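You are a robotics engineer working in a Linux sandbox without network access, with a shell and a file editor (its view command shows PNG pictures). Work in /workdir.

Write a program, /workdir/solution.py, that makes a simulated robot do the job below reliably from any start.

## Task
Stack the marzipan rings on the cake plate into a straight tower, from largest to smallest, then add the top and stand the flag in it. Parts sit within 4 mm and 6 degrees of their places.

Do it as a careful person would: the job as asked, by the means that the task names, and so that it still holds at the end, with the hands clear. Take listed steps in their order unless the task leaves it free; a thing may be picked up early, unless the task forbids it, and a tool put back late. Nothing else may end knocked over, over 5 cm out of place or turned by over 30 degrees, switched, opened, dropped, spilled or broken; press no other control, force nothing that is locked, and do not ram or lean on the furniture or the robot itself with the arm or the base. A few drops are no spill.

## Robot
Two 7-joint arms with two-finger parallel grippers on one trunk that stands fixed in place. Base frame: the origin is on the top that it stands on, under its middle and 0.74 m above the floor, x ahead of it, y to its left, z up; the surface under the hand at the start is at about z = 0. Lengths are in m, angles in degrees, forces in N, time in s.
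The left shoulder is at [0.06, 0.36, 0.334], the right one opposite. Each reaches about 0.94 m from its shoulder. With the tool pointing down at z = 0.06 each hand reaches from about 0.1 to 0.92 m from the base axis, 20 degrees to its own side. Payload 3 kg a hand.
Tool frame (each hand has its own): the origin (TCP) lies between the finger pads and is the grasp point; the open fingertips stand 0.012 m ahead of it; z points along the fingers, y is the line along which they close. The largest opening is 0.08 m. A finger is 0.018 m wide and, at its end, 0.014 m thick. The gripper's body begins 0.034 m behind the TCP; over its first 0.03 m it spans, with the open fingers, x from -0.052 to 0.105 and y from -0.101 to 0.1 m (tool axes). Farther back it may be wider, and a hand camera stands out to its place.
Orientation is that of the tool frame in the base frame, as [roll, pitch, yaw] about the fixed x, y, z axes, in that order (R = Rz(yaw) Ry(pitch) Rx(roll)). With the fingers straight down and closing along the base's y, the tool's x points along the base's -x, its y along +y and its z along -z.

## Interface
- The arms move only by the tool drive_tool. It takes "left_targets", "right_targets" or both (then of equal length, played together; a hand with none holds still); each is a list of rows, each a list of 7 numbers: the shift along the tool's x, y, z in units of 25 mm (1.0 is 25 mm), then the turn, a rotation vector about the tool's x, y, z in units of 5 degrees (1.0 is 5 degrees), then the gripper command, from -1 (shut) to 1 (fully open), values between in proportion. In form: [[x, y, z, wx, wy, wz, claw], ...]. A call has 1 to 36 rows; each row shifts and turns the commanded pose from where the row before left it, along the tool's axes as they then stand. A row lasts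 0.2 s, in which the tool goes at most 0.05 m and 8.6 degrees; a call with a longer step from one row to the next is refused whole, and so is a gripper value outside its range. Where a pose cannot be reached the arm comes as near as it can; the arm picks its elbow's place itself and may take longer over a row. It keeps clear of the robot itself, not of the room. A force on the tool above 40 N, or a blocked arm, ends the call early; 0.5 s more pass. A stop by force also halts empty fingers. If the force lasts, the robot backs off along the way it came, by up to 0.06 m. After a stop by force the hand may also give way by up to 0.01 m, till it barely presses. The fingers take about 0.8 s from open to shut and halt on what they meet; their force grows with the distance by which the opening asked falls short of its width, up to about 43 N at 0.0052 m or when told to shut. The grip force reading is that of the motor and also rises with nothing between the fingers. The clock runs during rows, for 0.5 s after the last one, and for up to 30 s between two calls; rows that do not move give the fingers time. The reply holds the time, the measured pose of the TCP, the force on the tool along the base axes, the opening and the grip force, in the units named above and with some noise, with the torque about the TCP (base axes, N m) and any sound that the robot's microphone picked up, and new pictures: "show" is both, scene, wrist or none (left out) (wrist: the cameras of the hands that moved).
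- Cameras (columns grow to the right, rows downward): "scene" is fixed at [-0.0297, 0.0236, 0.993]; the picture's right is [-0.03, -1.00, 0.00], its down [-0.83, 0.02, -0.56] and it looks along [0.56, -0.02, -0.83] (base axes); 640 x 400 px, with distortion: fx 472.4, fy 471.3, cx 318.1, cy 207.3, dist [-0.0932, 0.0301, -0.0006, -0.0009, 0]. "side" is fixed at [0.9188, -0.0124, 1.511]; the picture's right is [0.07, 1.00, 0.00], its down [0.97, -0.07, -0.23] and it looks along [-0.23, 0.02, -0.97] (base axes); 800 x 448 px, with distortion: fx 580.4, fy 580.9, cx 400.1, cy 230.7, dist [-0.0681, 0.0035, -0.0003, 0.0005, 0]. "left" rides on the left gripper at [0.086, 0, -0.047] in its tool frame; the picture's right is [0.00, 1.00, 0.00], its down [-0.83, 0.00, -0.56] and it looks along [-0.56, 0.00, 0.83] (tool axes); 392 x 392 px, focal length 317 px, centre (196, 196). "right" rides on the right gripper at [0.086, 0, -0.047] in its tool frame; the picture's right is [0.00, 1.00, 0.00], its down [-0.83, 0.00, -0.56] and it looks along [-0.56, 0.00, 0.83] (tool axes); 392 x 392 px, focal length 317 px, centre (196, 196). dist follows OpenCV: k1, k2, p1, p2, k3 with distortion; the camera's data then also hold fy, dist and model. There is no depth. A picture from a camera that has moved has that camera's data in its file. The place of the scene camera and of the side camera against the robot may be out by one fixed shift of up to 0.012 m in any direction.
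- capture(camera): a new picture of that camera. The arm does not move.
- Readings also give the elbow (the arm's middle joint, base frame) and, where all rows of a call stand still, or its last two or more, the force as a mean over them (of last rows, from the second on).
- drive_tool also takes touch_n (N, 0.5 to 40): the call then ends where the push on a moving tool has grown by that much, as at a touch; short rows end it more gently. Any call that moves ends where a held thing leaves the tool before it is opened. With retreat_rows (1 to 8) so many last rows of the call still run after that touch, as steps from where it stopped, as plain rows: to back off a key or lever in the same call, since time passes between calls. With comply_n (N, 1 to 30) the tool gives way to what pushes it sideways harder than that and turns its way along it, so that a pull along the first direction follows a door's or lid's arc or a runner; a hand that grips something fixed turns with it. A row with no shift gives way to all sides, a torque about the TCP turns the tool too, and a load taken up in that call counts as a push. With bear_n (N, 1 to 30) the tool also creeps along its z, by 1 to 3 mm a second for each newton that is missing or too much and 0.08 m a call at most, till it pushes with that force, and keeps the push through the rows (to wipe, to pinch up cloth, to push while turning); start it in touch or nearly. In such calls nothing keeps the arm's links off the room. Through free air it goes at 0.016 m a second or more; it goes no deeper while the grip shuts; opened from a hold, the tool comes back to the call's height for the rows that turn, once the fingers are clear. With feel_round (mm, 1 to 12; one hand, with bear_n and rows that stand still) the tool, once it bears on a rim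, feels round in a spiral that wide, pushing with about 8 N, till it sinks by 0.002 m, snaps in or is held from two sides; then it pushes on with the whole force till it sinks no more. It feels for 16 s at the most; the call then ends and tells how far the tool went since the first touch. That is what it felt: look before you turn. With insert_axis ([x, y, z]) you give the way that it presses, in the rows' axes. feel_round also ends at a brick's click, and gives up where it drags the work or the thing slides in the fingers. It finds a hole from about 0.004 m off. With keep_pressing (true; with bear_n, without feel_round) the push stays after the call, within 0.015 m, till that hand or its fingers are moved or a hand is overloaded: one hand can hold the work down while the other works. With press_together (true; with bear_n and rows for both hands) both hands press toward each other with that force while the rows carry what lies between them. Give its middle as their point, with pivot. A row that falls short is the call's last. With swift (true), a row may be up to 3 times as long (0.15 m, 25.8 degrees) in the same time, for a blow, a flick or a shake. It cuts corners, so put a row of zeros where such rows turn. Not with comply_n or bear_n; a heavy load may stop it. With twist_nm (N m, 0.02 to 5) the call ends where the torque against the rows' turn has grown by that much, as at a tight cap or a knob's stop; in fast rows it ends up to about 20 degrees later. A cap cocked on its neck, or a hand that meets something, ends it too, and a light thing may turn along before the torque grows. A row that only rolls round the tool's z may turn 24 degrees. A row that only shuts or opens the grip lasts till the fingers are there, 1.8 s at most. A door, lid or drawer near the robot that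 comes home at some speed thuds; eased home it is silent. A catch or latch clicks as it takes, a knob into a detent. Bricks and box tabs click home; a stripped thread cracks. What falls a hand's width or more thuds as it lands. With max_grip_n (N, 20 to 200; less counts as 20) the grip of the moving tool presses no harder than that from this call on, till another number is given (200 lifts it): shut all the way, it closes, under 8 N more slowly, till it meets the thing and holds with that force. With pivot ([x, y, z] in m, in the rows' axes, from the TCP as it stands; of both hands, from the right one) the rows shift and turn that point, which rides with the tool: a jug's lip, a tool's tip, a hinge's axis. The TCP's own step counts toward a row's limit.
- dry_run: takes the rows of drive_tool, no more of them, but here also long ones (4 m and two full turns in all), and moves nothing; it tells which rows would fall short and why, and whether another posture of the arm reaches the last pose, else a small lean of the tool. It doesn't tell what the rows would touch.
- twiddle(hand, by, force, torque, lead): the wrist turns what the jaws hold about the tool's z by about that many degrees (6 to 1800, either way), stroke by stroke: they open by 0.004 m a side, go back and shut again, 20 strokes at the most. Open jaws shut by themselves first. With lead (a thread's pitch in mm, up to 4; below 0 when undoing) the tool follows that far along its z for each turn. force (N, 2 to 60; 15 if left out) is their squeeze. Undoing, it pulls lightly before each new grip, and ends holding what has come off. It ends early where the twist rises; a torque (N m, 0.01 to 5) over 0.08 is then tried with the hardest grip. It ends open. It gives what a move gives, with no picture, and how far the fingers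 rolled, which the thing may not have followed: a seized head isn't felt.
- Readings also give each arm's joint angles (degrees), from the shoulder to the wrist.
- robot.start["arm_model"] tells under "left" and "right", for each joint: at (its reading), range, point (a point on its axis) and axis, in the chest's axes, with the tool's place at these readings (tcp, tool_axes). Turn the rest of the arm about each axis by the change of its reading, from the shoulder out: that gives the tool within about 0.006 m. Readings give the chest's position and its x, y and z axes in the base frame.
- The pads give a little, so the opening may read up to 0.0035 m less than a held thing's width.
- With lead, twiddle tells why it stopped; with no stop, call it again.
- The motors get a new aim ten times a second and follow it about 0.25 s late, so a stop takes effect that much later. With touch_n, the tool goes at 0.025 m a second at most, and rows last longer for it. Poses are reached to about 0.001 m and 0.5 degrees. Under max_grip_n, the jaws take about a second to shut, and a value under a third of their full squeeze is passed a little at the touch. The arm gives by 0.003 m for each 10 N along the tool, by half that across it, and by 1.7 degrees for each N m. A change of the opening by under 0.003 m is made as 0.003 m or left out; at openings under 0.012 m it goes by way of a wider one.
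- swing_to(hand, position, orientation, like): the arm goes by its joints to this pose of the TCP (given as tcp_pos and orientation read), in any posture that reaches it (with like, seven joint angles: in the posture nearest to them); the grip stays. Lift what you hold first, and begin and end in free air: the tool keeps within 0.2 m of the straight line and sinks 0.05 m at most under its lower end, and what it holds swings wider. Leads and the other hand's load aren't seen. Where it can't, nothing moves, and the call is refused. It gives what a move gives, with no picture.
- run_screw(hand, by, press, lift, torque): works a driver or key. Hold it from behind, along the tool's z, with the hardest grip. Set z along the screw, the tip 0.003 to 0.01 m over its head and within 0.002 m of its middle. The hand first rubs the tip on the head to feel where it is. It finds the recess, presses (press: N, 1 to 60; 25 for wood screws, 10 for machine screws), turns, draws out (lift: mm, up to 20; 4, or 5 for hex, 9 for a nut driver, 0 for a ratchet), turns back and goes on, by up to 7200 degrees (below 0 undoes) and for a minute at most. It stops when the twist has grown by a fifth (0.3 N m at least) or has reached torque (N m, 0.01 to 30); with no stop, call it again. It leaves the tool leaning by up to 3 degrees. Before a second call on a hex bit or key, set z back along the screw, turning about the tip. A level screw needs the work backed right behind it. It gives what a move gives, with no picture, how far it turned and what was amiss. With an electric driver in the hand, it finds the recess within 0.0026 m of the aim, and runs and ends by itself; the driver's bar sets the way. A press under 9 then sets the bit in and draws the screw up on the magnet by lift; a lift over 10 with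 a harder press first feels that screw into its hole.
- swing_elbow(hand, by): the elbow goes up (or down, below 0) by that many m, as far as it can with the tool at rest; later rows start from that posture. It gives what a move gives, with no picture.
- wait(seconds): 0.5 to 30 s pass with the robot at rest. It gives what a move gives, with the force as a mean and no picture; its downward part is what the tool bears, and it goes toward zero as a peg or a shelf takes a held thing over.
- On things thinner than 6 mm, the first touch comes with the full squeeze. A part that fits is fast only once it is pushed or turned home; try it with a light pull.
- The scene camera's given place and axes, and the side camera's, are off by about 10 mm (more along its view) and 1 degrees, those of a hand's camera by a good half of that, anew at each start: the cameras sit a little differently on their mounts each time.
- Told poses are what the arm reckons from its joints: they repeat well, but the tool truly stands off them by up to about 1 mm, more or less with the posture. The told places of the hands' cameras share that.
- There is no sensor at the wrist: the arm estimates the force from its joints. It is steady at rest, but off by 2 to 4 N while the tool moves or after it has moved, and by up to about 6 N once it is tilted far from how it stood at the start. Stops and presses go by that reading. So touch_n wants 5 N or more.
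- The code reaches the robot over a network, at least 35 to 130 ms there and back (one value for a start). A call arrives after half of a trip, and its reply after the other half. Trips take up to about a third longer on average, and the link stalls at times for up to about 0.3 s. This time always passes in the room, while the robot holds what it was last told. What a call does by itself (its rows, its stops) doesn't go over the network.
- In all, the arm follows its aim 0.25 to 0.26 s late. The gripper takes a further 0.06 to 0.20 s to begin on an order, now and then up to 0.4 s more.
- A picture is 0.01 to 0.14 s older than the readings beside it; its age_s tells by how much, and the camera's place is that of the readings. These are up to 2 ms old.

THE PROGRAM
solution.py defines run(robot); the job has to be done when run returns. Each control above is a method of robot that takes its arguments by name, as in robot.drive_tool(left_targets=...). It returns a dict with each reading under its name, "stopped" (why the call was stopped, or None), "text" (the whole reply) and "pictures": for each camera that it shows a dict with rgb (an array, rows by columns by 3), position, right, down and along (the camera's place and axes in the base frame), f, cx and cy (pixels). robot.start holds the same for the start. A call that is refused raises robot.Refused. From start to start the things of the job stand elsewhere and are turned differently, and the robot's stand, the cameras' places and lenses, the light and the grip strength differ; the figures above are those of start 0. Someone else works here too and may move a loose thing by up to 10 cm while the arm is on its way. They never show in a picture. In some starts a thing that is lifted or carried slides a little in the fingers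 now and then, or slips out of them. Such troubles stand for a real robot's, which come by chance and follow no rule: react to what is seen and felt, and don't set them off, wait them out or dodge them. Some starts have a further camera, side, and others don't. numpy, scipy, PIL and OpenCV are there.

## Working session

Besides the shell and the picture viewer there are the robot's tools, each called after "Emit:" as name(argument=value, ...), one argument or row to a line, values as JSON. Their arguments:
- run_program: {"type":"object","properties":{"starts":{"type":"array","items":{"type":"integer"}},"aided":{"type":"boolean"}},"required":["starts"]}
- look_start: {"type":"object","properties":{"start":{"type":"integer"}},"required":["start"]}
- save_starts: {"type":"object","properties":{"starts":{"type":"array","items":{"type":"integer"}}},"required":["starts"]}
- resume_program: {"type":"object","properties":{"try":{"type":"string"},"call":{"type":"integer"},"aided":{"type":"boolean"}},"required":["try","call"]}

Start 0 reads:
time_s: 0.0
left_tcp_pos: [0.5835, 0.1847, 0.25]
left_orientation: [-180.0, 0.1, 180.0]
left_contact_force: [0.0, 0.0, 0.0]
left_torque: [0.0, 0.0, 0.0]
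left_finger_gap: 0.08
left_grasp_force: 0.0
left_joint angles: [12.5, 6.2, 6.1, 123.6, -0.9, 50.2, 19.1]
left_elbow: [0.171, 0.3262, 0.639]
right_tcp_pos: [0.5597, -0.2857, 0.2665]
right_orientation: [-180.0, 0.0, 179.9]
right_contact_force: [0.0, 0.0, 0.0]
right_torque: [0.0, 0.0, 0.0]
right_finger_gap: 0.08
right_grasp_force: 0.0
right_joint angles: [4.8, -2.6, 3.6, 132.0, 0.2, 50.6, 8.3]
right_elbow: [0.1269, -0.3488, 0.6531]
chest position: [-0.0002, 0.0001, 0.3343]
chest axes: [[1.0, 0.0, 0.0], [0.0, 1.0, 0.0], [0.0, 0.0, 1.0]]
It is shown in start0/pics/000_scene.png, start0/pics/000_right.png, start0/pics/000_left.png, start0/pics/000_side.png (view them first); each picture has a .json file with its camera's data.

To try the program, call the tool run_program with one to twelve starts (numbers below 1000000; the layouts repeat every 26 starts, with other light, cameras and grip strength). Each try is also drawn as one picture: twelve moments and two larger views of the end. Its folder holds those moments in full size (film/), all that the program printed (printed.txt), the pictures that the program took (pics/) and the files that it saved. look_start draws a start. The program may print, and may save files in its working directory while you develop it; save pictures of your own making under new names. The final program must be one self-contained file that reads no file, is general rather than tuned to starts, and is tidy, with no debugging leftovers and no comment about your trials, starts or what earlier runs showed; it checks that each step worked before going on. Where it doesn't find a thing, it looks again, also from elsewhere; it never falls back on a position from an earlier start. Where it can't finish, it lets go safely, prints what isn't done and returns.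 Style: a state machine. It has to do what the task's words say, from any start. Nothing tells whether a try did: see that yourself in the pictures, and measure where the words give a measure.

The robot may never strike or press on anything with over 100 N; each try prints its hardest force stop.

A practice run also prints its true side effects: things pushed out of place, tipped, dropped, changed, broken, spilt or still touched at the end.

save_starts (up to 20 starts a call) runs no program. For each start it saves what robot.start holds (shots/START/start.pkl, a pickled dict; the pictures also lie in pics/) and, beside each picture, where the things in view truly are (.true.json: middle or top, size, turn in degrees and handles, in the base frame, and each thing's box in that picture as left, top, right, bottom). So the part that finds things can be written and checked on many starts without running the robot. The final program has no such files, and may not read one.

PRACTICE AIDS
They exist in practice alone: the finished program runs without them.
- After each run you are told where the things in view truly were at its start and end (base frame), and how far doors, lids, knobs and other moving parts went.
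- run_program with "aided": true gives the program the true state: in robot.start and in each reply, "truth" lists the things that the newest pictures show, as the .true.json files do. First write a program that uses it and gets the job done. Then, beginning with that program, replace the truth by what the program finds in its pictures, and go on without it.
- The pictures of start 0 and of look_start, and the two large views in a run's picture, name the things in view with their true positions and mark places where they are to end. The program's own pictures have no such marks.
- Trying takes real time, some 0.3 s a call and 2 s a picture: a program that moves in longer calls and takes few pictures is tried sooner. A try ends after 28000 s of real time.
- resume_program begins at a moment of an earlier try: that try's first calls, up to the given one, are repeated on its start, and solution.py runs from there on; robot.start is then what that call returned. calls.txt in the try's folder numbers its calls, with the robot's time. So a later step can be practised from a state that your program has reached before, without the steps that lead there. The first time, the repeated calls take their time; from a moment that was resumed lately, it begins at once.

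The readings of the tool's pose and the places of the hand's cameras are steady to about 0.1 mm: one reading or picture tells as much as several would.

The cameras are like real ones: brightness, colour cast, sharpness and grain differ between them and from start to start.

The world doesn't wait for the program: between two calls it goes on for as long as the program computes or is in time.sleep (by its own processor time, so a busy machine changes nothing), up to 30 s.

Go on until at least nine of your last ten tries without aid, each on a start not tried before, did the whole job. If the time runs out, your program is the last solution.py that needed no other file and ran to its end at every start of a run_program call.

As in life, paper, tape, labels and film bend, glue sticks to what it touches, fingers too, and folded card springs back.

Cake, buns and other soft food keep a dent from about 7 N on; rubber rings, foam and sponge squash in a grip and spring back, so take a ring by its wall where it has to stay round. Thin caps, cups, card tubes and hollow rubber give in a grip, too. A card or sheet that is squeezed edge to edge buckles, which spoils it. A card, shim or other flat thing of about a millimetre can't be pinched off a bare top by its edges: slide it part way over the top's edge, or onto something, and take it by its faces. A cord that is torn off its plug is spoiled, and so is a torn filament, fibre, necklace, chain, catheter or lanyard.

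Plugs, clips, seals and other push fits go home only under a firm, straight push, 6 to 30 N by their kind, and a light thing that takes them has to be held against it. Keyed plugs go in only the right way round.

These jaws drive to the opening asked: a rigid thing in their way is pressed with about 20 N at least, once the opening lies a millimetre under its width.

```bash
cd /workdir; ls -laR . | head -50; for f in start0/pics/*.json; do echo $f; cat $f; echo; done; nproc; free -g; python3 -V; pip list 2>/dev/null
```

```text
.:
total 16
drwxr-xr-x  4 agent agent 4096 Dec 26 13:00 .
drwxr-xr-x 22 root  root  4096 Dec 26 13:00 ..
drwxr-xr-x  2 agent agent 4096 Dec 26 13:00 pics
drwxr-xr-x  3 agent agent 4096 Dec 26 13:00 start0

./pics:
total 8
drwxr-xr-x 2 agent agent 4096 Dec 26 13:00 .
drwxr-xr-x 4 agent agent 4096 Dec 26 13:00 ..

./start0:
total 12
drwxr-xr-x 3 agent agent 4096 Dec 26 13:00 .
drwxr-xr-x 4 agent agent 4096 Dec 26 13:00 ..
drwxr-xr-x 2 agent agent 4096 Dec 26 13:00 pics

./start0/pics:
total 1412
drwxr-xr-x 2 agent agent   4096 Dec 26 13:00 .
drwxr-xr-x 3 agent agent   4096 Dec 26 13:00 ..
-rw-r--r-- 1 agent agent    192 Jan  1  1970 000_left.json
-rw-r--r-- 1 agent agent 211998 Jan  1  1970 000_left.png
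-rw-r--r-- 1 agent agent    197 Jan  1  1970 000_right.json
-rw-r--r-- 1 agent agent 222826 Jan  1  1970 000_right.png
-rw-r--r-- 1 agent agent    279 Jan  1  1970 000_scene.json
-rw-r--r-- 1 agent agent 406263 Jan  1  1970 000_scene.png
-rw-r--r-- 1 agent agent    273 Jan  1  1970 000_side.json
-rw-r--r-- 1 agent agent 570188 Jan  1  1970 000_side.png
start0/pics/000_left.json
{"position": [0.4982, 0.1853, 0.2985], "right": [0.0, 1.0, 0.0001], "down": [0.8262, -0.0001, 0.5635], "along": [0.5635, 0.0001, -0.8262], "f": 317.0, "cx": 196.0, "cy": 196.0, "age_s": 0.025}
start0/pics/000_right.json
{"position": [0.4738, -0.2867, 0.3132], "right": [0.0009, 1.0, 0.0003], "down": [0.8267, -0.0009, 0.5626], "along": [0.5626, -0.0002, -0.8267], "f": 317.0, "cx": 196.0, "cy": 196.0, "age_s": 0.043}
start0/pics/000_scene.json
{"position": [-0.0297, 0.0236, 0.993], "right": [-0.0284, -0.9996, 0.0], "down": [-0.8279, 0.0235, -0.5604], "along": [0.5602, -0.0159, -0.8282], "f": 472.4, "cx": 318.1, "cy": 207.3, "fy": 471.3, "dist": [-0.0932, 0.0301, -0.0006, -0.0009, 0], "model": "radial", "age_s": 0.044}
start0/pics/000_side.json
{"position": [0.9188, -0.0124, 1.511], "right": [0.0749, 0.9972, 0.0], "down": [0.9713, -0.073, -0.2264], "along": [-0.2258, 0.017, -0.974], "f": 580.4, "cx": 400.1, "cy": 230.7, "fy": 580.9, "dist": [-0.0681, 0.0035, -0.0003, 0.0005, 0], "model": "radial", "age_s": 0.051}
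2
               total        used        free      shared  buff/cache   available
Mem:               3           0           3           0           0           3
Swap:              0           0           0
Python 3.13.15
```

View /workdir/start0/pics/000_scene.png

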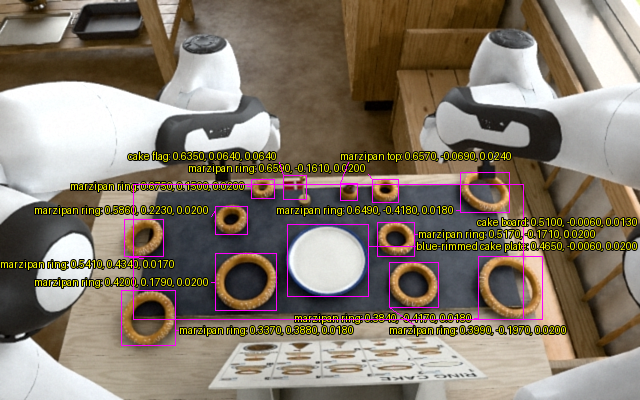

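View /workdir/start0/pics/000_side.png

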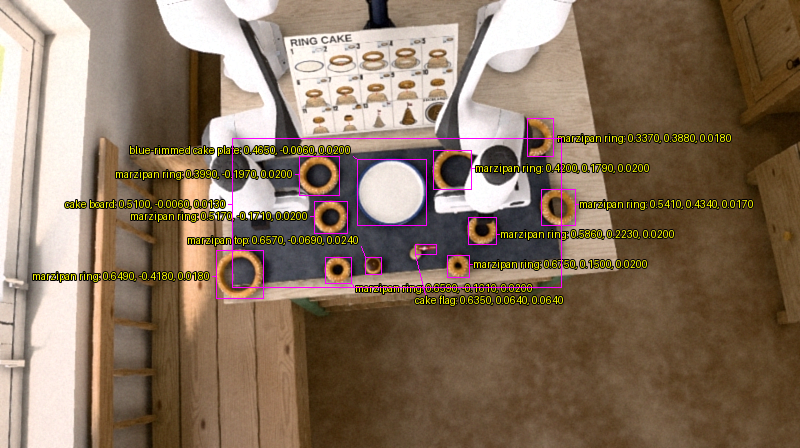

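View /workdir/start0/pics/000_left.png

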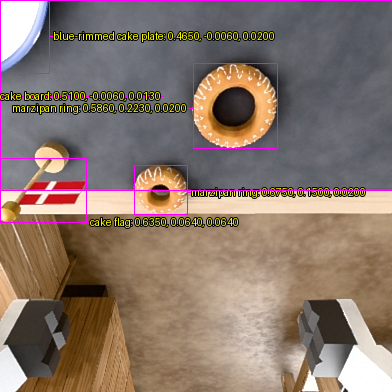

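View /workdir/start0/pics/000_right.png

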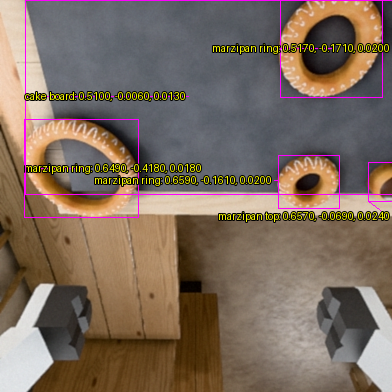

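Emit:
save_starts(
  starts=[0,1,2,3,4,5,6,7,8,9,10,11,12,13,14,15,16,17,18,19],
)

```text
shots/0: start.pkl, pics/000_scene.true.json, pics/000_right.true.json, pics/000_left.true.json, pics/000_side.true.json
shots/1: start.pkl, pics/000_scene.true.json, pics/000_right.true.json, pics/000_left.true.json, pics/000_side.true.json
shots/2: start.pkl, pics/000_scene.true.json, pics/000_right.true.json, pics/000_left.true.json, pics/000_side.true.json
shots/3: start.pkl, pics/000_scene.true.json, pics/000_right.true.json, pics/000_left.true.json, pics/000_side.true.json
shots/4: start.pkl, pics/000_scene.true.json, pics/000_right.true.json, pics/000_left.true.json, pics/000_side.true.json
shots/5: start.pkl, pics/000_scene.true.json, pics/000_right.true.json, pics/000_left.true.json, pics/000_side.true.json
shots/6: start.pkl, pics/000_scene.true.json, pics/000_right.true.json, pics/000_left.true.json, pics/000_side.true.json
shots/7: start.pkl, pics/000_scene.true.json, pics/000_right.true.json, pics/000_left.true.json, pics/000_side.true.json
shots/8: start.pkl, pics/000_scene.true.json, pics/000_right.true.json, pics/000_left.true.json, pics/000_side.true.json
shots/9: start.pkl, pics/000_scene.true.json, pics/000_right.true.json, pics/000_left.true.json, pics/000_side.true.json
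shots/10: start.pkl, pics/000_scene.true.json, pics/000_right.true.json, pics/000_left.true.json, pics/000_side.true.json
shots/11: start.pkl, pics/000_scene.true.json, pics/000_right.true.json, pics/000_left.true.json, pics/000_side.true.json
shots/12: start.pkl, pics/000_scene.true.json, pics/000_right.true.json, pics/000_left.true.json, pics/000_side.true.json
shots/13: start.pkl, pics/000_scene.true.json, pics/000_right.true.json, pics/000_left.true.json, pics/000_side.true.json
shots/14: start.pkl, pics/000_scene.true.json, pics/000_right.true.json, pics/000_left.true.json, pics/000_side.true.json
shots/15: start.pkl, pics/000_scene.true.json, pics/000_right.true.json, pics/000_left.true.json, pics/000_side.true.json
shots/16: start.pkl, pics/000_scene.true.json, pics/000_right.true.json, pics/000_left.true.json, pics/000_side.true.json
shots/17: start.pkl, pics/000_scene.true.json, pics/000_right.true.json, pics/000_left.true.json, pics/000_side.true.json
shots/18: start.pkl, pics/000_scene.true.json, pics/000_right.true.json, pics/000_left.true.json, pics/000_side.true.json
shots/19: start.pkl, pics/000_scene.true.json, pics/000_right.true.json, pics/000_left.true.json, pics/000_side.true.json
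```

```bash
cd /workdir; ls -R shots | head -40; cat shots/0/*.true.json shots/0/pics/*.true.json 2>/dev/null | head -150; python3 -c "
import numpy, scipy, cv2, PIL; print(numpy.__version__, scipy.__version__, cv2.__version__, PIL.__version__)"; python3 -c "import matplotlib"; python3 -c "import sklearn"; python3 -c "import torch"; which gcc g++
```

```text
shots:
0
1
10
11
12
13
14
15
16
17
18
19
2
3
4
5
6
7
8
9

shots/0:
pics
start.pkl

shots/0/pics:
000_left.json
000_left.png
000_left.true.json
000_right.json
000_right.png
000_right.true.json
000_scene.json
000_scene.png
000_scene.true.json
000_side.json
000_side.png
000_side.true.json

{"time_s": 0.0, "things": [{"name": "blue-rimmed cake plate", "centre": [0.465, -0.006, 0.02], "size": [0.184, 0.184, 0.018], "yaw": 90.0, "tilt": 0, "foot_top_z": [0.011, 0.029], "box": [0, 0, 49, 73]}, {"name": "marzipan ring", "centre": [0.384, -0.417, 0.018], "size": [0.145, 0.145, 0.017], "yaw": 97.0, "tilt": 8, "foot_top_z": [-0.005, 0.041]}, {"name": "marzipan ring", "centre": [0.42, 0.179, 0.02], "size": [0.135, 0.135, 0.017], "yaw": 90.0, "tilt": 0, "foot_top_z": [0.011, 0.028]}, {"name": "marzipan ring", "centre": [0.649, -0.418, 0.018], "size": [0.125, 0.125, 0.017], "yaw": 159.0, "tilt": 9, "foot_top_z": [-0.004, 0.04]}, {"name": "marzipan ring", "centre": [0.337, 0.388, 0.018], "size": [0.115, 0.115, 0.017], "yaw": 23.0, "tilt": 9, "foot_top_z": [-0.004, 0.039]}, {"name": "marzipan ring", "centre": [0.399, -0.197, 0.02], "size": [0.105, 0.105, 0.017], "yaw": -11.0, "tilt": 0, "foot_top_z": [0.011, 0.028]}, {"name": "marzipan ring", "centre": [0.541, 0.434, 0.017], "size": [0.095, 0.095, 0.017], "yaw": -63.0, "tilt": 11, "foot_top_z": [-0.003, 0.038]}, {"name": "marzipan ring", "centre": [0.517, -0.171, 0.02], "size": [0.085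, 0.085, 0.017], "yaw": -93.0, "tilt": 0, "foot_top_z": [0.011, 0.028]}, {"name": "marzipan ring", "centre": [0.586, 0.223, 0.02], "size": [0.075, 0.075, 0.017], "yaw": 90.0, "tilt": 0, "foot_top_z": [0.011, 0.028], "box": [193, 63, 277, 148]}, {"name": "marzipan ring", "centre": [0.659, -0.161, 0.02], "size": [0.065, 0.065, 0.017], "yaw": -85.0, "tilt": 0, "foot_top_z": [0.011, 0.028]}, {"name": "marzipan ring", "centre": [0.675, 0.15, 0.02], "size": [0.055, 0.055, 0.017], "yaw": 128.0, "tilt": 0, "foot_top_z": [0.011, 0.028], "box": [134, 165, 187, 214]}, {"name": "marzipan top", "centre": [0.657, -0.069, 0.024], "size": [0.042, 0.042, 0.026], "yaw": -156.0, "tilt": 0, "foot_top_z": [0.011, 0.037]}, {"name": "cake flag", "centre": [0.635, 0.064, 0.064], "size": [0.053, 0.013, 0.106], "yaw": 90.0, "tilt": 1, "foot_top_z": [0.01, 0.117], "box": [0, 158, 86, 222]}, {"name": "cake board", "centre": [0.51, -0.006, 0.013], "size": [0.86, 0.34, 0.025], "yaw": 90.0, "tilt": 0, "foot_top_z": [0.0, 0.025], "box": [0, 0, 392, 190]}]}{"time_s": 0.0, "things": [{"name": "blue-rimmed cake plate", "centre": [0.465, -0.006, 0.02], "size": [0.184, 0.184, 0.018], "yaw": 90.0, "tilt": 0, "foot_top_z": [0.011, 0.029]}, {"name": "marzipan ring", "centre": [0.384, -0.417, 0.018], "size": [0.145, 0.145, 0.017], "yaw": 97.0, "tilt": 8, "foot_top_z": [-0.005, 0.041]}, {"name": "marzipan ring", "centre": [0.42, 0.179, 0.02], "size": [0.135, 0.135, 0.017], "yaw": 90.0, "tilt": 0, "foot_top_z": [0.011, 0.028]}, {"name": "marzipan ring", "centre": [0.649, -0.418, 0.018], "size": [0.125, 0.125, 0.017], "yaw": 159.0, "tilt": 9, "foot_top_z": [-0.004, 0.04], "box": [24, 119, 138, 217]}, {"name": "marzipan ring", "centre": [0.337, 0.388, 0.018], "size": [0.115, 0.115, 0.017], "yaw": 23.0, "tilt": 9, "foot_top_z":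 [-0.004, 0.039]}, {"name": "marzipan ring", "centre": [0.399, -0.197, 0.02], "size": [0.105, 0.105, 0.017], "yaw": -11.0, "tilt": 0, "foot_top_z": [0.011, 0.028]}, {"name": "marzipan ring", "centre": [0.541, 0.434, 0.017], "size": [0.095, 0.095, 0.017], "yaw": -63.0, "tilt": 11, "foot_top_z": [-0.003, 0.038]}, {"name": "marzipan ring", "centre": [0.517, -0.171, 0.02], "size": [0.085, 0.085, 0.017], "yaw": -93.0, "tilt": 0, "foot_top_z": [0.011, 0.028], "box": [280, 0, 382, 97]}, {"name": "marzipan ring", "centre": [0.586, 0.223, 0.02], "size": [0.075, 0.075, 0.017], "yaw": 90.0, "tilt": 0, "foot_top_z": [0.011, 0.028]}, {"name": "marzipan ring", "centre": [0.659, -0.161, 0.02], "size": [0.065, 0.065, 0.017], "yaw": -85.0, "tilt": 0, "foot_top_z": [0.011, 0.028], "box": [278, 155, 339, 208]}, {"name": "marzipan ring", "centre": [0.675, 0.15, 0.02], "size": [0.055, 0.055, 0.017], "yaw": 128.0, "tilt": 0, "foot_top_z": [0.011, 0.028]}, {"name": "marzipan top", "centre": [0.657, -0.069, 0.024], "size": [0.042, 0.042, 0.026], "yaw": -156.0, "tilt": 0, "foot_top_z": [0.011, 0.037], "box": [368, 162, 392, 201]}, {"name": "cake flag", "centre": [0.635, 0.064, 0.064], "size": [0.053, 0.013, 0.106], "yaw": 90.0, "tilt": 1, "foot_top_z": [0.01, 0.117]}, {"name": "cake board", "centre": [0.51, -0.006, 0.013], "size": [0.86, 0.34, 0.025], "yaw": 90.0, "tilt": 0, "foot_top_z": [0.0, 0.025], "box": [25, 0, 392, 194]}]}{"time_s": 0.0, "things": [{"name": "blue-rimmed cake plate", "centre": [0.465, -0.006, 0.02], "size": [0.184, 0.184, 0.018], "yaw": 90.0, "tilt": 0, "foot_top_z": [0.011, 0.029], "box": [287, 224, 368, 296]}, {"name": "marzipan ring", "centre": [0.384, -0.417, 0.018], "size": [0.145, 0.145, 0.017], "yaw": 97.0, "tilt": 8, "foot_top_z": [-0.005, 0.041], "box": [478, 256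, 542, 319]}, {"name": "marzipan ring", "centre": [0.42, 0.179, 0.02], "size": [0.135, 0.135, 0.017], "yaw": 90.0, "tilt": 0, "foot_top_z": [0.011, 0.028], "box": [215, 253, 276, 310]}, {"name": "marzipan ring", "centre": [0.649, -0.418, 0.018], "size": [0.125, 0.125, 0.017], "yaw": 159.0, "tilt": 9, "foot_top_z": [-0.004, 0.04], "box": [460, 172, 509, 212]}, {"name": "marzipan ring", "centre": [0.337, 0.388, 0.018], "size": [0.115, 0.115, 0.017], "yaw": 23.0, "tilt": 9, "foot_top_z": [-0.004, 0.039], "box": [121, 290, 175, 345]}, {"name": "marzipan ring", "centre": [0.399, -0.197, 0.02], "size": [0.105, 0.105, 0.017], "yaw": -11.0, "tilt": 0, "foot_top_z": [0.011, 0.028], "box": [389, 262, 438, 307]}, {"name": "marzipan ring", "centre": [0.541, 0.434, 0.017], "size": [0.095, 0.095, 0.017], "yaw": -63.0, "tilt": 11, "foot_top_z": [-0.003, 0.038], "box": [124, 219, 163, 256]}, {"name": "marzipan ring", "centre": [0.517, -0.171, 0.02], "size": [0.085, 0.085, 0.017], "yaw": -93.0, "tilt": 0, "foot_top_z": [0.011, 0.028], "box": [377, 222, 414, 256]}, {"name": "marzipan ring", "centre": [0.586, 0.223, 0.02], "size": [0.075, 0.075, 0.017], "yaw": 90.0, "tilt": 0, "foot_top_z": [0.011, 0.028], "box": [215, 206, 247, 234]}, {"name": "marzipan ring", "centre": [0.659, -0.161, 0.02], "size": [0.065, 0.065, 0.017], "yaw": -85.0, "tilt": 0, "foot_top_z": [0.011, 0.028], "box": [372, 179, 398, 202]}, {"name": "marzipan ring", "centre": [0.675, 0.15, 0.02], "size": [0.055, 0.055, 0.017], "yaw": 128.0, "tilt": 0, "foot_top_z": [0.011, 0.028], "box": [251, 179, 274, 198]}, {"name": "marzipan top", "centre": [0.657, -0.069, 0.024], "size": [0.042, 0.042, 0.026], "yaw": -156.0, "tilt": 0, "foot_top_z": [0.011, 0.037], "box": [340, 183, 357, 200]}, {"name": "cake flag", "centre": [0.635,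 0.064, 0.064], "size": [0.053, 0.013, 0.106], "yaw": 90.0, "tilt": 1, "foot_top_z": [0.01, 0.117], "box": [283, 175, 306, 199]}, {"name": "cake board", "centre": [0.51, -0.006, 0.013], "size": [0.86, 0.34, 0.025], "yaw": 90.0, "tilt": 0, "foot_top_z": [0.0, 0.025], "box": [133, 184, 523, 319]}]}{"time_s": 0.0, "things": [{"name": "blue-rimmed cake plate", "centre": [0.465, -0.006, 0.02], "size": [0.184, 0.184, 0.018], "yaw": 90.0, "tilt": 0, "foot_top_z": [0.011, 0.029], "box": [357, 159, 426, 225]}, {"name": "marzipan ring", "centre": [0.384, -0.417, 0.018], "size": [0.145, 0.145, 0.017], "yaw": 97.0, "tilt": 8, "foot_top_z": [-0.005, 0.041]}, {"name": "marzipan ring", "centre": [0.42, 0.179, 0.02], "size": [0.135, 0.135, 0.017], "yaw": 90.0, "tilt": 0, "foot_top_z": [0.011, 0.028], "box": [433, 150, 471, 189]}, {"name": "marzipan ring", "centre": [0.649, -0.418, 0.018], "size": [0.125, 0.125, 0.017], "yaw": 159.0, "tilt": 9, "foot_top_z": [-0.004, 0.04], "box": [216, 250, 263, 298]}, {"name": "marzipan ring", "centre": [0.337, 0.388, 0.018], "size": [0.115, 0.115, 0.017], "yaw": 23.0, "tilt": 9, "foot_top_z": [-0.004, 0.039], "box": [527, 118, 553, 156]}, {"name": "marzipan ring", "centre": [0.399, -0.197, 0.02], "size": [0.105, 0.105, 0.017], "yaw": -11.0, "tilt": 0, "foot_top_z": [0.011, 0.028], "box": [299, 156, 339, 195]}, {"name": "marzipan ring", "centre": [0.541, 0.434, 0.017], "size": [0.095, 0.095, 0.017], "yaw": -63.0, "tilt": 11, "foot_top_z": [-0.003, 0.038], "box": [541, 189, 575, 225]}, {"name": "marzipan ring", "centre": [0.517, -0.171, 0.02], "size": [0.085, 0.085, 0.017], "yaw": -93.0, "tilt": 0, "foot_top_z": [0.011, 0.028], "box": [314, 201, 347, 233]}, {"name": "marzipan ring", "centre": [0.586, 0.223, 0.02], "size": [0.075, 0.075, 0.017], "yaw": 90.0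, "tilt": 0, "foot_top_z": [0.011, 0.028], "box": [468, 217, 496, 244]}, {"name": "marzipan ring", "centre": [0.659, -0.161, 0.02], "size": [0.065, 0.065, 0.017], "yaw": -85.0, "tilt": 0, "foot_top_z": [0.011, 0.028], "box": [325, 257, 351, 283]}, {"name": "marzipan ring", "centre": [0.675, 0.15, 0.02], "size": [0.055, 0.055, 0.017], "yaw": 128.0, "tilt": 0, "foot_top_z": [0.011, 0.028], "box": [447, 255, 469, 277]}, {"name": "marzipan top", "centre": [0.657, -0.069, 0.024], "size": [0.042, 0.042, 0.026], "yaw": -156.0, "tilt": 0, "foot_top_z": [0.011, 0.037], "box": [365, 257, 381, 274]}, {"name": "cake flag", "centre": [0.635, 0.064, 0.064], "size": [0.053, 0.013, 0.106], "yaw": 90.0, "tilt": 1, "foot_top_z": [0.01, 0.117], "box": [415, 244, 436, 254]}, {"name": "cake board", "centre": [0.51, -0.006, 0.013], "size": [0.86, 0.34, 0.025], "yaw": 90.0, "tilt": 0, "foot_top_z": [0.0, 0.025], "box": [232, 138, 561, 287]}]}2.3.5 1.16.1 4.12.0 12.3.0Traceback (most recent call last):
  File "<string>", line 1, in <module>
    import matplotlib
ModuleNotFoundError: No module named 'matplotlib'
Traceback (most recent call last):
  File "<string>", line 1, in <module>
    import sklearn
ModuleNotFoundError: No module named 'sklearn'
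Traceback (most recent call last):
  File "<string>", line 1, in <module>
    import torch
ModuleNotFoundError: No module named 'torch'
which: no gcc in (/usr/local/sbin:/usr/local/bin:/usr/sbin:/usr/bin:/sbin:/bin)
which: no g++ in (/usr/local/sbin:/usr/local/bin:/usr/sbin:/usr/bin:/sbin:/bin)
```

Emit:
save_starts(
  starts=[20,21,22,23,24,25,26,27,28,29,30,31,32,33,34,35,36,37,38,39],
)

```text
shots/20: start.pkl, pics/000_scene.true.json, pics/000_right.true.json, pics/000_left.true.json, pics/000_side.true.json
shots/21: start.pkl, pics/000_scene.true.json, pics/000_right.true.json, pics/000_left.true.json, pics/000_side.true.json
shots/22: start.pkl, pics/000_scene.true.json, pics/000_right.true.json, pics/000_left.true.json, pics/000_side.true.json
shots/23: start.pkl, pics/000_scene.true.json, pics/000_right.true.json, pics/000_left.true.json, pics/000_side.true.json
shots/24: start.pkl, pics/000_scene.true.json, pics/000_right.true.json, pics/000_left.true.json, pics/000_side.true.json
shots/25: start.pkl, pics/000_scene.true.json, pics/000_right.true.json, pics/000_left.true.json, pics/000_side.true.json
shots/26: start.pkl, pics/000_scene.true.json, pics/000_right.true.json, pics/000_left.true.json, pics/000_side.true.json
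shots/27: start.pkl, pics/000_scene.true.json, pics/000_right.true.json, pics/000_left.true.json, pics/000_side.true.json
shots/28: start.pkl, pics/000_scene.true.json, pics/000_right.true.json, pics/000_left.true.json, pics/000_side.true.json
shots/29: start.pkl, pics/000_scene.true.json, pics/000_right.true.json, pics/000_left.true.json, pics/000_side.true.json
shots/30: start.pkl, pics/000_scene.true.json, pics/000_right.true.json, pics/000_left.true.json, pics/000_side.true.json
shots/31: start.pkl, pics/000_scene.true.json, pics/000_right.true.json, pics/000_left.true.json, pics/000_side.true.json
shots/32: start.pkl, pics/000_scene.true.json, pics/000_right.true.json, pics/000_left.true.json, pics/000_side.true.json
shots/33: start.pkl, pics/000_scene.true.json, pics/000_right.true.json, pics/000_left.true.json, pics/000_side.true.json
shots/34: start.pkl, pics/000_scene.true.json, pics/000_right.true.json, pics/000_left.true.json, pics/000_side.true.json
shots/35: start.pkl, pics/000_scene.true.json, pics/000_right.true.json, pics/000_left.true.json, pics/000_side.true.json
shots/36: start.pkl, pics/000_scene.true.json, pics/000_right.true.json, pics/000_left.true.json, pics/000_side.true.json
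shots/37: start.pkl, pics/000_scene.true.json, pics/000_right.true.json, pics/000_left.true.json, pics/000_side.true.json
shots/38: start.pkl, pics/000_scene.true.json, pics/000_right.true.json, pics/000_left.true.json, pics/000_side.true.json
shots/39: start.pkl, pics/000_scene.true.json, pics/000_right.true.json, pics/000_left.true.json, pics/000_side.true.json
```

```bash
cd /workdir; cat > /tmp/a.py <<'E'
import pickle, json, numpy as np, cv2
s=pickle.load(open('shots/0/start.pkl','rb'))
for k,v in s.items():
    if k=='pictures':
        for c,p in v.items(): print(c,{a:(b.shape if a=='rgb' else b) for a,b in p.items()})
    else: print(k,repr(v))
for i in range(40):
    t=json.load(open(f'shots/{i}/pics/000_scene.true.json'))['things']
    s=pickle.load(open(f'shots/{i}/start.pkl','rb'))
    print('==',i,list(s['pictures']),len(t), s['left_tcp_pos'], s['right_tcp_pos'])
    if i<6:
      for o in t: print('  ',o['name'],o['centre'],o['size'],o['yaw'],o['tilt'],o['foot_top_z'],o.get('box'), {k:v for k,v in o.items() if k not in('name','centre','size','yaw','tilt','foot_top_z','box')})
E
python3 /tmp/a.py
```

```text
stopped None
text 'time_s: 0.0\nleft_tcp_pos: [0.5835, 0.1847, 0.25]\nleft_orientation: [-180.0, 0.1, 180.0]\nleft_contact_force: [0.0, 0.0, 0.0]\nleft_torque: [0.0, 0.0, 0.0]\nleft_finger_gap: 0.08\nleft_grasp_force: 0.0\nleft_joint angles: [12.5, 6.2, 6.1, 123.6, -0.9, 50.2, 19.1]\nleft_elbow: [0.171, 0.3262, 0.639]\nright_tcp_pos: [0.5597, -0.2857, 0.2665]\nright_orientation: [-180.0, 0.0, 179.9]\nright_contact_force: [0.0, 0.0, 0.0]\nright_torque: [0.0, 0.0, 0.0]\nright_finger_gap: 0.08\nright_grasp_force: 0.0\nright_joint angles: [4.8, -2.6, 3.6, 132.0, 0.2, 50.6, 8.3]\nright_elbow: [0.1269, -0.3488, 0.6531]\nchest position: [-0.0002, 0.0001, 0.3343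]\nchest axes: [[1.0, 0.0, 0.0], [0.0, 1.0, 0.0], [0.0, 0.0, 1.0]]'
time_s 0.0
left_tcp_pos [0.5835, 0.1847, 0.25]
left_orientation [-180.0, 0.1, 180.0]
left_contact_force [0.0, 0.0, 0.0]
left_torque [0.0, 0.0, 0.0]
left_finger_gap 0.08
left_grasp_force 0.0
left_joint angles [12.5, 6.2, 6.1, 123.6, -0.9, 50.2, 19.1]
left_elbow [0.171, 0.3262, 0.639]
right_tcp_pos [0.5597, -0.2857, 0.2665]
right_orientation [-180.0, 0.0, 179.9]
right_contact_force [0.0, 0.0, 0.0]
right_torque [0.0, 0.0, 0.0]
right_finger_gap 0.08
right_grasp_force 0.0
right_joint angles [4.8, -2.6, 3.6, 132.0, 0.2, 50.6, 8.3]
right_elbow [0.1269, -0.3488, 0.6531]
chest position [-0.0002, 0.0001, 0.3343]
chest axes [[1.0, 0.0, 0.0], [0.0, 1.0, 0.0], [0.0, 0.0, 1.0]]
scene {'position': array([-0.0297,  0.0236,  0.993 ]), 'right': array([-0.0284, -0.9996,  0.    ]), 'down': array([-0.8279,  0.0235, -0.5604]), 'along': array([ 0.5602, -0.0159, -0.8282]), 'f': 472.4, 'cx': 318.1, 'cy': 207.3, 'fy': 471.3, 'dist': array([-0.0932,  0.0301, -0.0006, -0.0009,  0.    ]), 'model': 'radial', 'age_s': 0.044, 'rgb': (400, 640, 3)}
right {'position': array([ 0.4738, -0.2867,  0.3132]), 'right': array([9.e-04, 1.e+00, 3.e-04]), 'down': array([ 0.8267, -0.0009,  0.5626]), 'along': array([ 5.626e-01, -2.000e-04, -8.267e-01]), 'f': 317.0, 'cx': 196.0, 'cy': 196.0, 'age_s': 0.043, 'rgb': (392, 392, 3)}
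left {'position': array([0.4982, 0.1853, 0.2985]), 'right': array([0.e+00, 1.e+00, 1.e-04]), 'down': array([ 8.262e-01, -1.000e-04,  5.635e-01]), 'along': array([ 5.635e-01,  1.000e-04, -8.262e-01]), 'f': 317.0, 'cx': 196.0, 'cy': 196.0, 'age_s': 0.025, 'rgb': (392, 392, 3)}
side {'position': array([ 0.9188, -0.0124,  1.511 ]), 'right': array([0.0749, 0.9972, 0.    ]), 'down': array([ 0.9713, -0.073 , -0.2264]), 'along': array([-0.2258,  0.017 , -0.974 ]), 'f': 580.4, 'cx': 400.1, 'cy': 230.7, 'fy': 580.9, 'dist': array([-0.0681,  0.0035, -0.0003,  0.0005,  0.    ]), 'model': 'radial', 'age_s': 0.051, 'rgb': (448, 800, 3)}
arm_model {'left': {'at': [12.52, 6.21, 6.11, 123.61, -0.86, 50.16, 19.13], 'range': [[-164.0, 164.0], [-99.0, 99.0], [-164.0, 164.0], [6.0, 174.0], [-164.0, 164.0], [-33.0, 179.0], [-209.0, 119.0]], 'point': [[0.06, 0.36, 0.0], [0.06, 0.36, 0.0], [0.0934, 0.3526, 0.3142], [0.1711, 0.3263, 0.3053], [0.5002, 0.2135, 0.123], [0.5002, 0.2135, 0.123], [0.5834, 0.1846, 0.0161]], 'axis': [[0.0, 0.0, -1.0], [0.2167, 0.9762, 0.0], [-0.1057, 0.0235, -0.9941], [0.3187, 0.9478, -0.0115], [-0.726, 0.2519, 0.6399], [0.3278, 0.9447, 0.0], [-0.001, 0.0003, 1.0]], 'slides': [False, False, False, False, False, False, False], 'tcp': [0.5835, 0.1846, -0.0839], 'tool_axes': [[-1.0, 0.0002, -0.001], [0.0002, 1.0, -0.0003], [0.001, -0.0003, -1.0]]}, 'right': {'at': [4.85, -2.63, 3.57, 132.0, 0.23, 50.61, 8.33], 'range': [[-164.0, 164.0], [-99.0, 99.0], [-164.0, 164.0], [6.0, 174.0], [-164.0, 164.0], [-33.0, 179.0], [-209.0, 119.0]], 'point': [[0.06, -0.36, 0.0], [0.06, -0.36, 0.0], [0.0455, -0.3612, 0.3157], [0.1271, -0.3492, 0.3195], [0.4726, -0.2986, 0.1396], [0.4726, -0.2986, 0.1396], [0.5597, -0.2859, 0.0326]], 'axis': [[0.0, 0.0, 1.0], [-0.0845, 0.9964, 0.0], [-0.0457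, -0.0039, 0.9989], [-0.1464, 0.9892, -0.0029], [0.7649, 0.1113, -0.6344], [-0.1438, 0.9896, 0.0002], [0.0001, 0.0003, -1.0]], 'slides': [False, False, False, False, False, False, False], 'tcp': [0.5597, -0.2858, -0.0674], 'tool_axes': [[-1.0, 0.001, -0.0001], [0.001, 1.0, 0.0003], [0.0001, 0.0003, -1.0]]}}
== 0 ['scene', 'right', 'left', 'side'] 14 [0.5835, 0.1847, 0.25] [0.5597, -0.2857, 0.2665]
   blue-rimmed cake plate [0.465, -0.006, 0.02] [0.184, 0.184, 0.018] 90.0 0 [0.011, 0.029] [287, 224, 368, 296] {}
   marzipan ring [0.384, -0.417, 0.018] [0.145, 0.145, 0.017] 97.0 8 [-0.005, 0.041] [478, 256, 542, 319] {}
   marzipan ring [0.42, 0.179, 0.02] [0.135, 0.135, 0.017] 90.0 0 [0.011, 0.028] [215, 253, 276, 310] {}
   marzipan ring [0.649, -0.418, 0.018] [0.125, 0.125, 0.017] 159.0 9 [-0.004, 0.04] [460, 172, 509, 212] {}
   marzipan ring [0.337, 0.388, 0.018] [0.115, 0.115, 0.017] 23.0 9 [-0.004, 0.039] [121, 290, 175, 345] {}
   marzipan ring [0.399, -0.197, 0.02] [0.105, 0.105, 0.017] -11.0 0 [0.011, 0.028] [389, 262, 438, 307] {}
   marzipan ring [0.541, 0.434, 0.017] [0.095, 0.095, 0.017] -63.0 11 [-0.003, 0.038] [124, 219, 163, 256] {}
   marzipan ring [0.517, -0.171, 0.02] [0.085, 0.085, 0.017] -93.0 0 [0.011, 0.028] [377, 222, 414, 256] {}
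   marzipan ring [0.586, 0.223, 0.02] [0.075, 0.075, 0.017] 90.0 0 [0.011, 0.028] [215, 206, 247, 234] {}
   marzipan ring [0.659, -0.161, 0.02] [0.065, 0.065, 0.017] -85.0 0 [0.011, 0.028] [372, 179, 398, 202] {}
   marzipan ring [0.675, 0.15, 0.02] [0.055, 0.055, 0.017] 128.0 0 [0.011, 0.028] [251, 179, 274, 198] {}
   marzipan top [0.657, -0.069, 0.024] [0.042, 0.042, 0.026] -156.0 0 [0.011, 0.037] [340, 183, 357, 200] {}
   cake flag [0.635, 0.064, 0.064] [0.053, 0.013, 0.106] 90.0 1 [0.01, 0.117] [283, 175, 306, 199] {}
   cake board [0.51, -0.006, 0.013] [0.86, 0.34, 0.025] 90.0 0 [0.0, 0.025] [133, 184, 523, 319] {}
== 1 ['scene', 'right', 'left', 'side'] 15 [0.6061, 0.278, 0.2982] [0.5354, -0.2533, 0.3398]
   blue-rimmed cake plate [0.515, -0.005, 0.02] [0.184, 0.184, 0.018] 91.0 0 [0.011, 0.029] [255, 166, 329, 216] {}
   marzipan ring [0.481, -0.44, 0.019] [0.145, 0.145, 0.017] 3.0 8 [0.0, 0.038] [104, 262, 174, 326] {}
   marzipan ring [0.468, 0.18, 0.02] [0.135, 0.135, 0.017] 91.0 0 [0.011, 0.028] [301, 134, 350, 168] {}
   marzipan ring [0.674, -0.332, 0.02] [0.125, 0.125, 0.017] -6.0 0 [0.011, 0.028] [206, 285, 270, 342] {}
   marzipan ring [0.366, 0.354, 0.017] [0.115, 0.115, 0.017] 123.0 8 [-0.003, 0.036] [318, 100, 356, 123] {}
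   marzipan ring [0.492, -0.193, 0.02] [0.105, 0.105, 0.017] -168.0 0 [0.011, 0.028] [207, 212, 253, 249] {}
   marzipan ring [0.645, 0.381, 0.02] [0.095, 0.095, 0.017] 84.0 0 [0.011, 0.028] [402, 132, 436, 156] {}
   marzipan ring [0.617, -0.209, 0.02] [0.085, 0.085, 0.017] 91.0 0 [0.011, 0.028] [243, 245, 282, 279] {}
   marzipan ring [0.617, 0.262, 0.02] [0.075, 0.075, 0.017] 33.0 0 [0.011, 0.028] [373, 149, 401, 170] {}
   marzipan ring [0.725, -0.142, 0.02] [0.065, 0.065, 0.017] -7.0 0 [0.011, 0.028] [304, 257, 335, 283] {}
   marzipan ring [0.66, 0.142, 0.02] [0.055, 0.055, 0.017] 165.0 0 [0.011, 0.028] [364, 180, 384, 198] {}
   marzipan top [0.739, -0.043, 0.021] [0.042, 0.042, 0.026] -67.0 25 [-0.003, 0.044] [342, 237, 361, 257] {}
   cake flag [0.684, 0.068, 0.064] [0.053, 0.013, 0.106] 91.0 1 [0.01, 0.117] [357, 178, 373, 213] {}
   cake board [0.56, -0.004, 0.013] [0.86, 0.34, 0.025] 91.0 0 [0.0, 0.025] [120, 107, 450, 368] {}
   ring cake leaflet [0.246, -0.084, 0.133] [0.42, 0.193, 0.265] 86.0 0 [0.0, 0.265] [89, 46, 282, 226] {}
== 2 ['scene', 'right', 'left', 'side'] 15 [0.5676, 0.2115, 0.2749] [0.5514, -0.2273, 0.2771]
   blue-rimmed cake plate [0.479, -0.021, 0.02] [0.184, 0.184, 0.018] 90.0 0 [0.011, 0.029] [313, 196, 362, 223] {}
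   marzipan ring [0.39, -0.403, 0.02] [0.145, 0.145, 0.017] 104.0 0 [0.011, 0.028] [284, 153, 318, 173] {}
   marzipan ring [0.435, 0.164, 0.02] [0.135, 0.135, 0.017] 90.0 0 [0.011, 0.028] [360, 219, 398, 245] {}
   marzipan ring [0.642, -0.45, 0.02] [0.125, 0.125, 0.017] 106.0 0 [0.011, 0.028] [229, 167, 260, 185] {}
   marzipan ring [0.494, 0.415, 0.018] [0.115, 0.115, 0.017] -136.0 10 [-0.004, 0.041] [398, 263, 435, 294] {}
   marzipan ring [0.429, -0.233, 0.02] [0.105, 0.105, 0.017] -16.0 0 [0.011, 0.028] [303, 175, 330, 191] {}
   marzipan ring [0.648, 0.363, 0.02] [0.095, 0.095, 0.017] -9.0 0 [0.011, 0.028] [352, 276, 383, 301] {}
   marzipan ring [0.6, -0.245, 0.02] [0.085, 0.085, 0.017] -2.0 0 [0.011, 0.028] [268, 187, 290, 202] {}
   marzipan ring [0.576, 0.229, 0.02] [0.075, 0.075, 0.017] -178.0 0 [0.011, 0.028] [347, 247, 371, 265] {}
   marzipan ring [0.648, -0.147, 0.02] [0.065, 0.065, 0.017] 90.0 0 [0.011, 0.028] [272, 204, 290, 217] {}
   marzipan ring [0.679, 0.151, 0.02] [0.055, 0.055, 0.017] -18.0 0 [0.011, 0.028] [311, 249, 329, 262] {}
   marzipan top [0.591, 0.107, 0.024] [0.042, 0.042, 0.026] 83.0 0 [0.011, 0.037] [328, 233, 339, 244] {}
   cake flag [0.65, 0.049, 0.064] [0.053, 0.013, 0.106] 90.0 1 [0.01, 0.117] [305, 210, 315, 232] {}
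   cake board [0.524, -0.021, 0.013] [0.86, 0.34, 0.025] 90.0 0 [0.0, 0.025] [235, 159, 446, 306] {}
   ring cake leaflet [0.228, -0.038, 0.133] [0.42, 0.193, 0.265] 87.0 0 [0.0, 0.265] [337, 133, 441, 227] {}
== 3 ['scene', 'right', 'left', 'side'] 15 [0.511, 0.2285, 0.2588] [0.4913, -0.1841, 0.2594]
   blue-rimmed cake plate [0.471, 0.07, 0.02] [0.184, 0.184, 0.018] 90.0 0 [0.011, 0.029] [275, 230, 368, 301] {}
   marzipan ring [0.471, -0.343, 0.02] [0.145, 0.145, 0.017] -168.0 0 [0.011, 0.028] [485, 231, 558, 289] {}
   marzipan ring [0.427, 0.255, 0.02] [0.135, 0.135, 0.017] 90.0 0 [0.011, 0.028] [191, 259, 263, 320] {}
   marzipan ring [0.645, -0.296, 0.02] [0.125, 0.125, 0.017] 7.0 0 [0.011, 0.028] [448, 182, 504, 223] {}
   marzipan ring [0.368, 0.415, 0.02] [0.115, 0.115, 0.017] -162.0 0 [0.011, 0.028] [105, 289, 171, 344] {}
   marzipan ring [0.416, -0.11, 0.02] [0.105, 0.105, 0.017] 90.0 0 [0.011, 0.028] [388, 262, 443, 310] {}
   marzipan ring [0.602, 0.493, 0.02] [0.095, 0.095, 0.017] 180.0 0 [0.011, 0.028] [102, 210, 147, 246] {}
   marzipan ring [0.571, -0.135, 0.02] [0.085, 0.085, 0.017] 90.0 0 [0.011, 0.028] [393, 212, 433, 244] {}
   marzipan ring [0.592, 0.3, 0.02] [0.075, 0.075, 0.017] 90.0 0 [0.011, 0.028] [194, 213, 230, 243] {}
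   marzipan ring [0.677, -0.137, 0.02] [0.065, 0.065, 0.017] -18.0 0 [0.011, 0.028] [391, 184, 420, 206] {}
   marzipan ring [0.576, 0.212, 0.02] [0.055, 0.055, 0.017] 23.0 0 [0.011, 0.028] [239, 221, 266, 243] {}
   marzipan top [0.641, 0.072, 0.024] [0.042, 0.042, 0.026] 156.0 0 [0.011, 0.037] [307, 198, 326, 217] {}
   cake flag [0.641, 0.141, 0.064] [0.053, 0.013, 0.106] 90.0 1 [0.01, 0.117] [271, 174, 296, 207] {}
   cake board [0.516, 0.07, 0.013] [0.86, 0.34, 0.025] 90.0 0 [0.0, 0.025] [92, 192, 550, 331] {}
   ring cake leaflet [0.186, -0.002, 0.133] [0.42, 0.193, 0.265] 97.0 0 [0.0, 0.265] [227, 321, 566, 422] {}
== 4 ['scene', 'right', 'left', 'side'] 15 [0.5961, 0.2421, 0.3342] [0.5384, -0.1998, 0.2936]
   blue-rimmed cake plate [0.524, 0.01, 0.02] [0.184, 0.184, 0.018] 90.0 0 [0.011, 0.029] [307, 206, 355, 239] {}
   marzipan ring [0.476, -0.418, 0.02] [0.145, 0.145, 0.017] -18.0 0 [0.011, 0.028] [258, 154, 292, 177] {}
   marzipan ring [0.489, 0.206, 0.02] [0.135, 0.135, 0.017] 2.0 0 [0.011, 0.028] [354, 235, 392, 265] {}
   marzipan ring [0.687, -0.423, 0.019] [0.125, 0.125, 0.017] -126.0 10 [-0.004, 0.042] [218, 175, 248, 194] {}
   marzipan ring [0.418, 0.408, 0.019] [0.115, 0.115, 0.017] 85.0 11 [-0.004, 0.042] [412, 260, 445, 287] {}
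   marzipan ring [0.465, -0.219, 0.02] [0.105, 0.105, 0.017] -82.0 0 [0.011, 0.028] [292, 179, 319, 198] {}
   marzipan ring [0.593, 0.36, 0.02] [0.095, 0.095, 0.017] -162.0 0 [0.011, 0.028] [368, 278, 397, 301] {}
   marzipan ring [0.61, -0.178, 0.02] [0.085, 0.085, 0.017] -57.0 0 [0.011, 0.028] [272, 199, 294, 216] {}
   marzipan ring [0.695, 0.24, 0.02] [0.075, 0.075, 0.017] 7.0 0 [0.011, 0.028] [325, 273, 348, 292] {}
   marzipan ring [0.746, -0.206, 0.018] [0.065, 0.065, 0.017] -27.0 20 [-0.005, 0.04] [242, 211, 259, 226] {}
   marzipan ring [0.713, 0.0, 0.02] [0.055, 0.055, 0.017] -20.0 0 [0.011, 0.028] [282, 238, 297, 251] {}
   marzipan top [0.733, -0.075, 0.024] [0.042, 0.042, 0.026] -73.0 0 [0.011, 0.037] [267, 229, 278, 241] {}
   cake flag [0.694, 0.082, 0.064] [0.053, 0.013, 0.106] 90.0 1 [0.01, 0.117] [302, 231, 313, 251] {}
   cake board [0.569, 0.01, 0.013] [0.86, 0.34, 0.025] 90.0 0 [0.0, 0.025] [224, 162, 439, 330] {}
   ring cake leaflet [0.245, 0.055, 0.133] [0.42, 0.193, 0.265] 95.0 0 [0.0, 0.265] [338, 146, 454, 243] {}
== 5 ['scene', 'right', 'left', 'side'] 14 [0.6498, 0.164, 0.3142] [0.568, -0.3547, 0.2839]
   blue-rimmed cake plate [0.47, -0.041, 0.02] [0.184, 0.184, 0.018] 89.0 0 [0.011, 0.029] [236, 163, 306, 206] {}
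   marzipan ring [0.378, -0.42, 0.02] [0.145, 0.145, 0.017] -97.0 0 [0.011, 0.028] [92, 226, 159, 278] {}
   marzipan ring [0.427, 0.144, 0.02] [0.135, 0.135, 0.017] 89.0 0 [0.011, 0.028] [282, 136, 330, 165] {}
   marzipan ring [0.609, -0.409, 0.02] [0.125, 0.125, 0.017] -106.0 0 [0.011, 0.028] [160, 276, 225, 331] {}
   marzipan ring [0.334, 0.316, 0.017] [0.115, 0.115, 0.017] -124.0 9 [-0.003, 0.038] [301, 108, 337, 127] {}
   marzipan ring [0.412, -0.22, 0.02] [0.105, 0.105, 0.017] 89.0 0 [0.011, 0.028] [182, 197, 225, 229] {}
   marzipan ring [0.637, 0.372, 0.02] [0.095, 0.095, 0.017] -30.0 0 [0.011, 0.028] [393, 133, 425, 154] {}
   marzipan ring [0.567, -0.248, 0.02] [0.085, 0.085, 0.017] 89.0 0 [0.011, 0.028] [218, 233, 257, 264] {}
   marzipan ring [0.554, 0.195, 0.02] [0.075, 0.075, 0.017] -1.0 0 [0.011, 0.028] [338, 149, 364, 168] {}
   marzipan ring [0.676, -0.178, 0.02] [0.065, 0.065, 0.017] -133.0 0 [0.011, 0.028] [280, 241, 310, 266] {}
   marzipan ring [0.695, 0.186, 0.017] [0.055, 0.055, 0.017] 158.0 19 [-0.003, 0.037] [380, 171, 401, 190] {}
   marzipan top [0.532, -0.169, 0.024] [0.042, 0.042, 0.026] 175.0 0 [0.011, 0.037] [243, 214, 262, 230] {}
   cake flag [0.64, 0.028, 0.064] [0.053, 0.013, 0.106] 89.0 1 [0.01, 0.117] [332, 170, 348, 203] {}
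   cake board [0.515, -0.042, 0.013] [0.86, 0.34, 0.025] 89.0 0 [0.0, 0.025] [102, 113, 426, 348] {}
== 6 ['scene', 'right', 'left', 'side'] 14 [0.5808, 0.2329, 0.3454] [0.5342, -0.3061, 0.3327]
== 7 ['scene', 'right', 'left', 'side'] 15 [0.5967, 0.2454, 0.2933] [0.5501, -0.167, 0.2947]
== 8 ['scene', 'right', 'left', 'side'] 15 [0.5056, 0.2127, 0.3556] [0.4826, -0.2918, 0.3035]
== 9 ['scene', 'right', 'left', 'side'] 14 [0.6544, 0.2054, 0.2843] [0.6093, -0.2193, 0.2899]
== 10 ['scene', 'right', 'left', 'side'] 15 [0.636, 0.1127, 0.3497] [0.4765, -0.2968, 0.2769]
== 11 ['scene', 'right', 'left', 'side'] 14 [0.5892, 0.3473, 0.3152] [0.5583, -0.1297, 0.3555]
== 12 ['scene', 'right', 'left', 'side'] 15 [0.5326, 0.2088, 0.3038] [0.5156, -0.2203, 0.2738]
== 13 ['scene', 'right', 'left', 'side'] 15 [0.5843, 0.2345, 0.2757] [0.4997, -0.2281, 0.2605]
== 14 ['scene', 'right', 'left', 'side'] 15 [0.5601, 0.1198, 0.2809] [0.4849, -0.3329, 0.3453]
== 15 ['scene', 'right', 'left', 'side'] 15 [0.5374, 0.2316, 0.2685] [0.562, -0.1673, 0.3276]
== 16 ['scene', 'right', 'left', 'side'] 15 [0.5084, 0.2425, 0.303] [0.611, -0.218, 0.2638]
== 17 ['scene', 'right', 'left', 'side'] 15 [0.5222, 0.1429, 0.2876] [0.4933, -0.2462, 0.3172]
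== 18 ['scene', 'right', 'left', 'side'] 14 [0.6637, 0.1793, 0.3574] [0.6053, -0.2709, 0.2835]
== 19 ['scene', 'right', 'left', 'side'] 14 [0.5445, 0.2112, 0.3059] [0.5244, -0.2333, 0.3553]
== 20 ['scene', 'right', 'left', 'side'] 15 [0.4901, 0.195, 0.2945] [0.5442, -0.1983, 0.3391]
== 21 ['scene', 'right', 'left', 'side'] 14 [0.6286, 0.1811, 0.3196] [0.5648, -0.3006, 0.3186]
== 22 ['scene', 'right', 'left', 'side'] 14 [0.6604, 0.2255, 0.263] [0.46, -0.3219, 0.3351]
== 23 ['scene', 'right', 'left', 'side'] 15 [0.477, 0.2531, 0.273] [0.5971, -0.1662, 0.2732]
== 24 ['scene', 'right', 'left', 'side'] 14 [0.575, 0.2678, 0.3415] [0.55, -0.2195, 0.297]
== 25 ['scene', 'right', 'left', 'side'] 15 [0.503, 0.1227, 0.3238] [0.4347, -0.2783, 0.2514]
== 26 ['scene', 'right', 'left', 'side'] 14 [0.5211, 0.2611, 0.3005] [0.5514, -0.2463, 0.326]
== 27 ['scene', 'right', 'left', 'side'] 15 [0.5953, 0.2931, 0.3237] [0.4911, -0.2745, 0.2866]
== 28 ['scene', 'right', 'left', 'side'] 15 [0.5526, 0.2196, 0.3557] [0.5345, -0.2602, 0.3306]
== 29 ['scene', 'right', 'left', 'side'] 14 [0.545, 0.283, 0.2515] [0.5462, -0.2161, 0.3046]
== 30 ['scene', 'right', 'left', 'side'] 15 [0.6066, 0.2659, 0.2625] [0.4879, -0.2001, 0.2883]
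== 31 ['scene', 'right', 'left', 'side'] 15 [0.5273, 0.1899, 0.2756] [0.5031, -0.2628, 0.2912]
== 32 ['scene', 'right', 'left', 'side'] 15 [0.6165, 0.2298, 0.3089] [0.5133, -0.2524, 0.2806]
== 33 ['scene', 'right', 'left', 'side'] 15 [0.5275, 0.1966, 0.2778] [0.5164, -0.207, 0.2513]
== 34 ['scene', 'right', 'left', 'side'] 14 [0.6678, 0.1831, 0.2749] [0.567, -0.3103, 0.2897]
== 35 ['scene', 'right', 'left', 'side'] 14 [0.5222, 0.2427, 0.3112] [0.6149, -0.3171, 0.3179]
== 36 ['scene', 'right', 'left', 'side'] 15 [0.551, 0.1469, 0.2694] [0.4749, -0.2274, 0.2837]
== 37 ['scene', 'right', 'left', 'side'] 14 [0.616, 0.3158, 0.2792] [0.579, -0.1948, 0.2648]
== 38 ['scene', 'right', 'left', 'side'] 15 [0.5522, 0.191, 0.2855] [0.6301, -0.2322, 0.3416]
== 39 ['scene', 'right', 'left', 'side'] 14 [0.6309, 0.2277, 0.3039] [0.5605, -0.2738, 0.3347]
```

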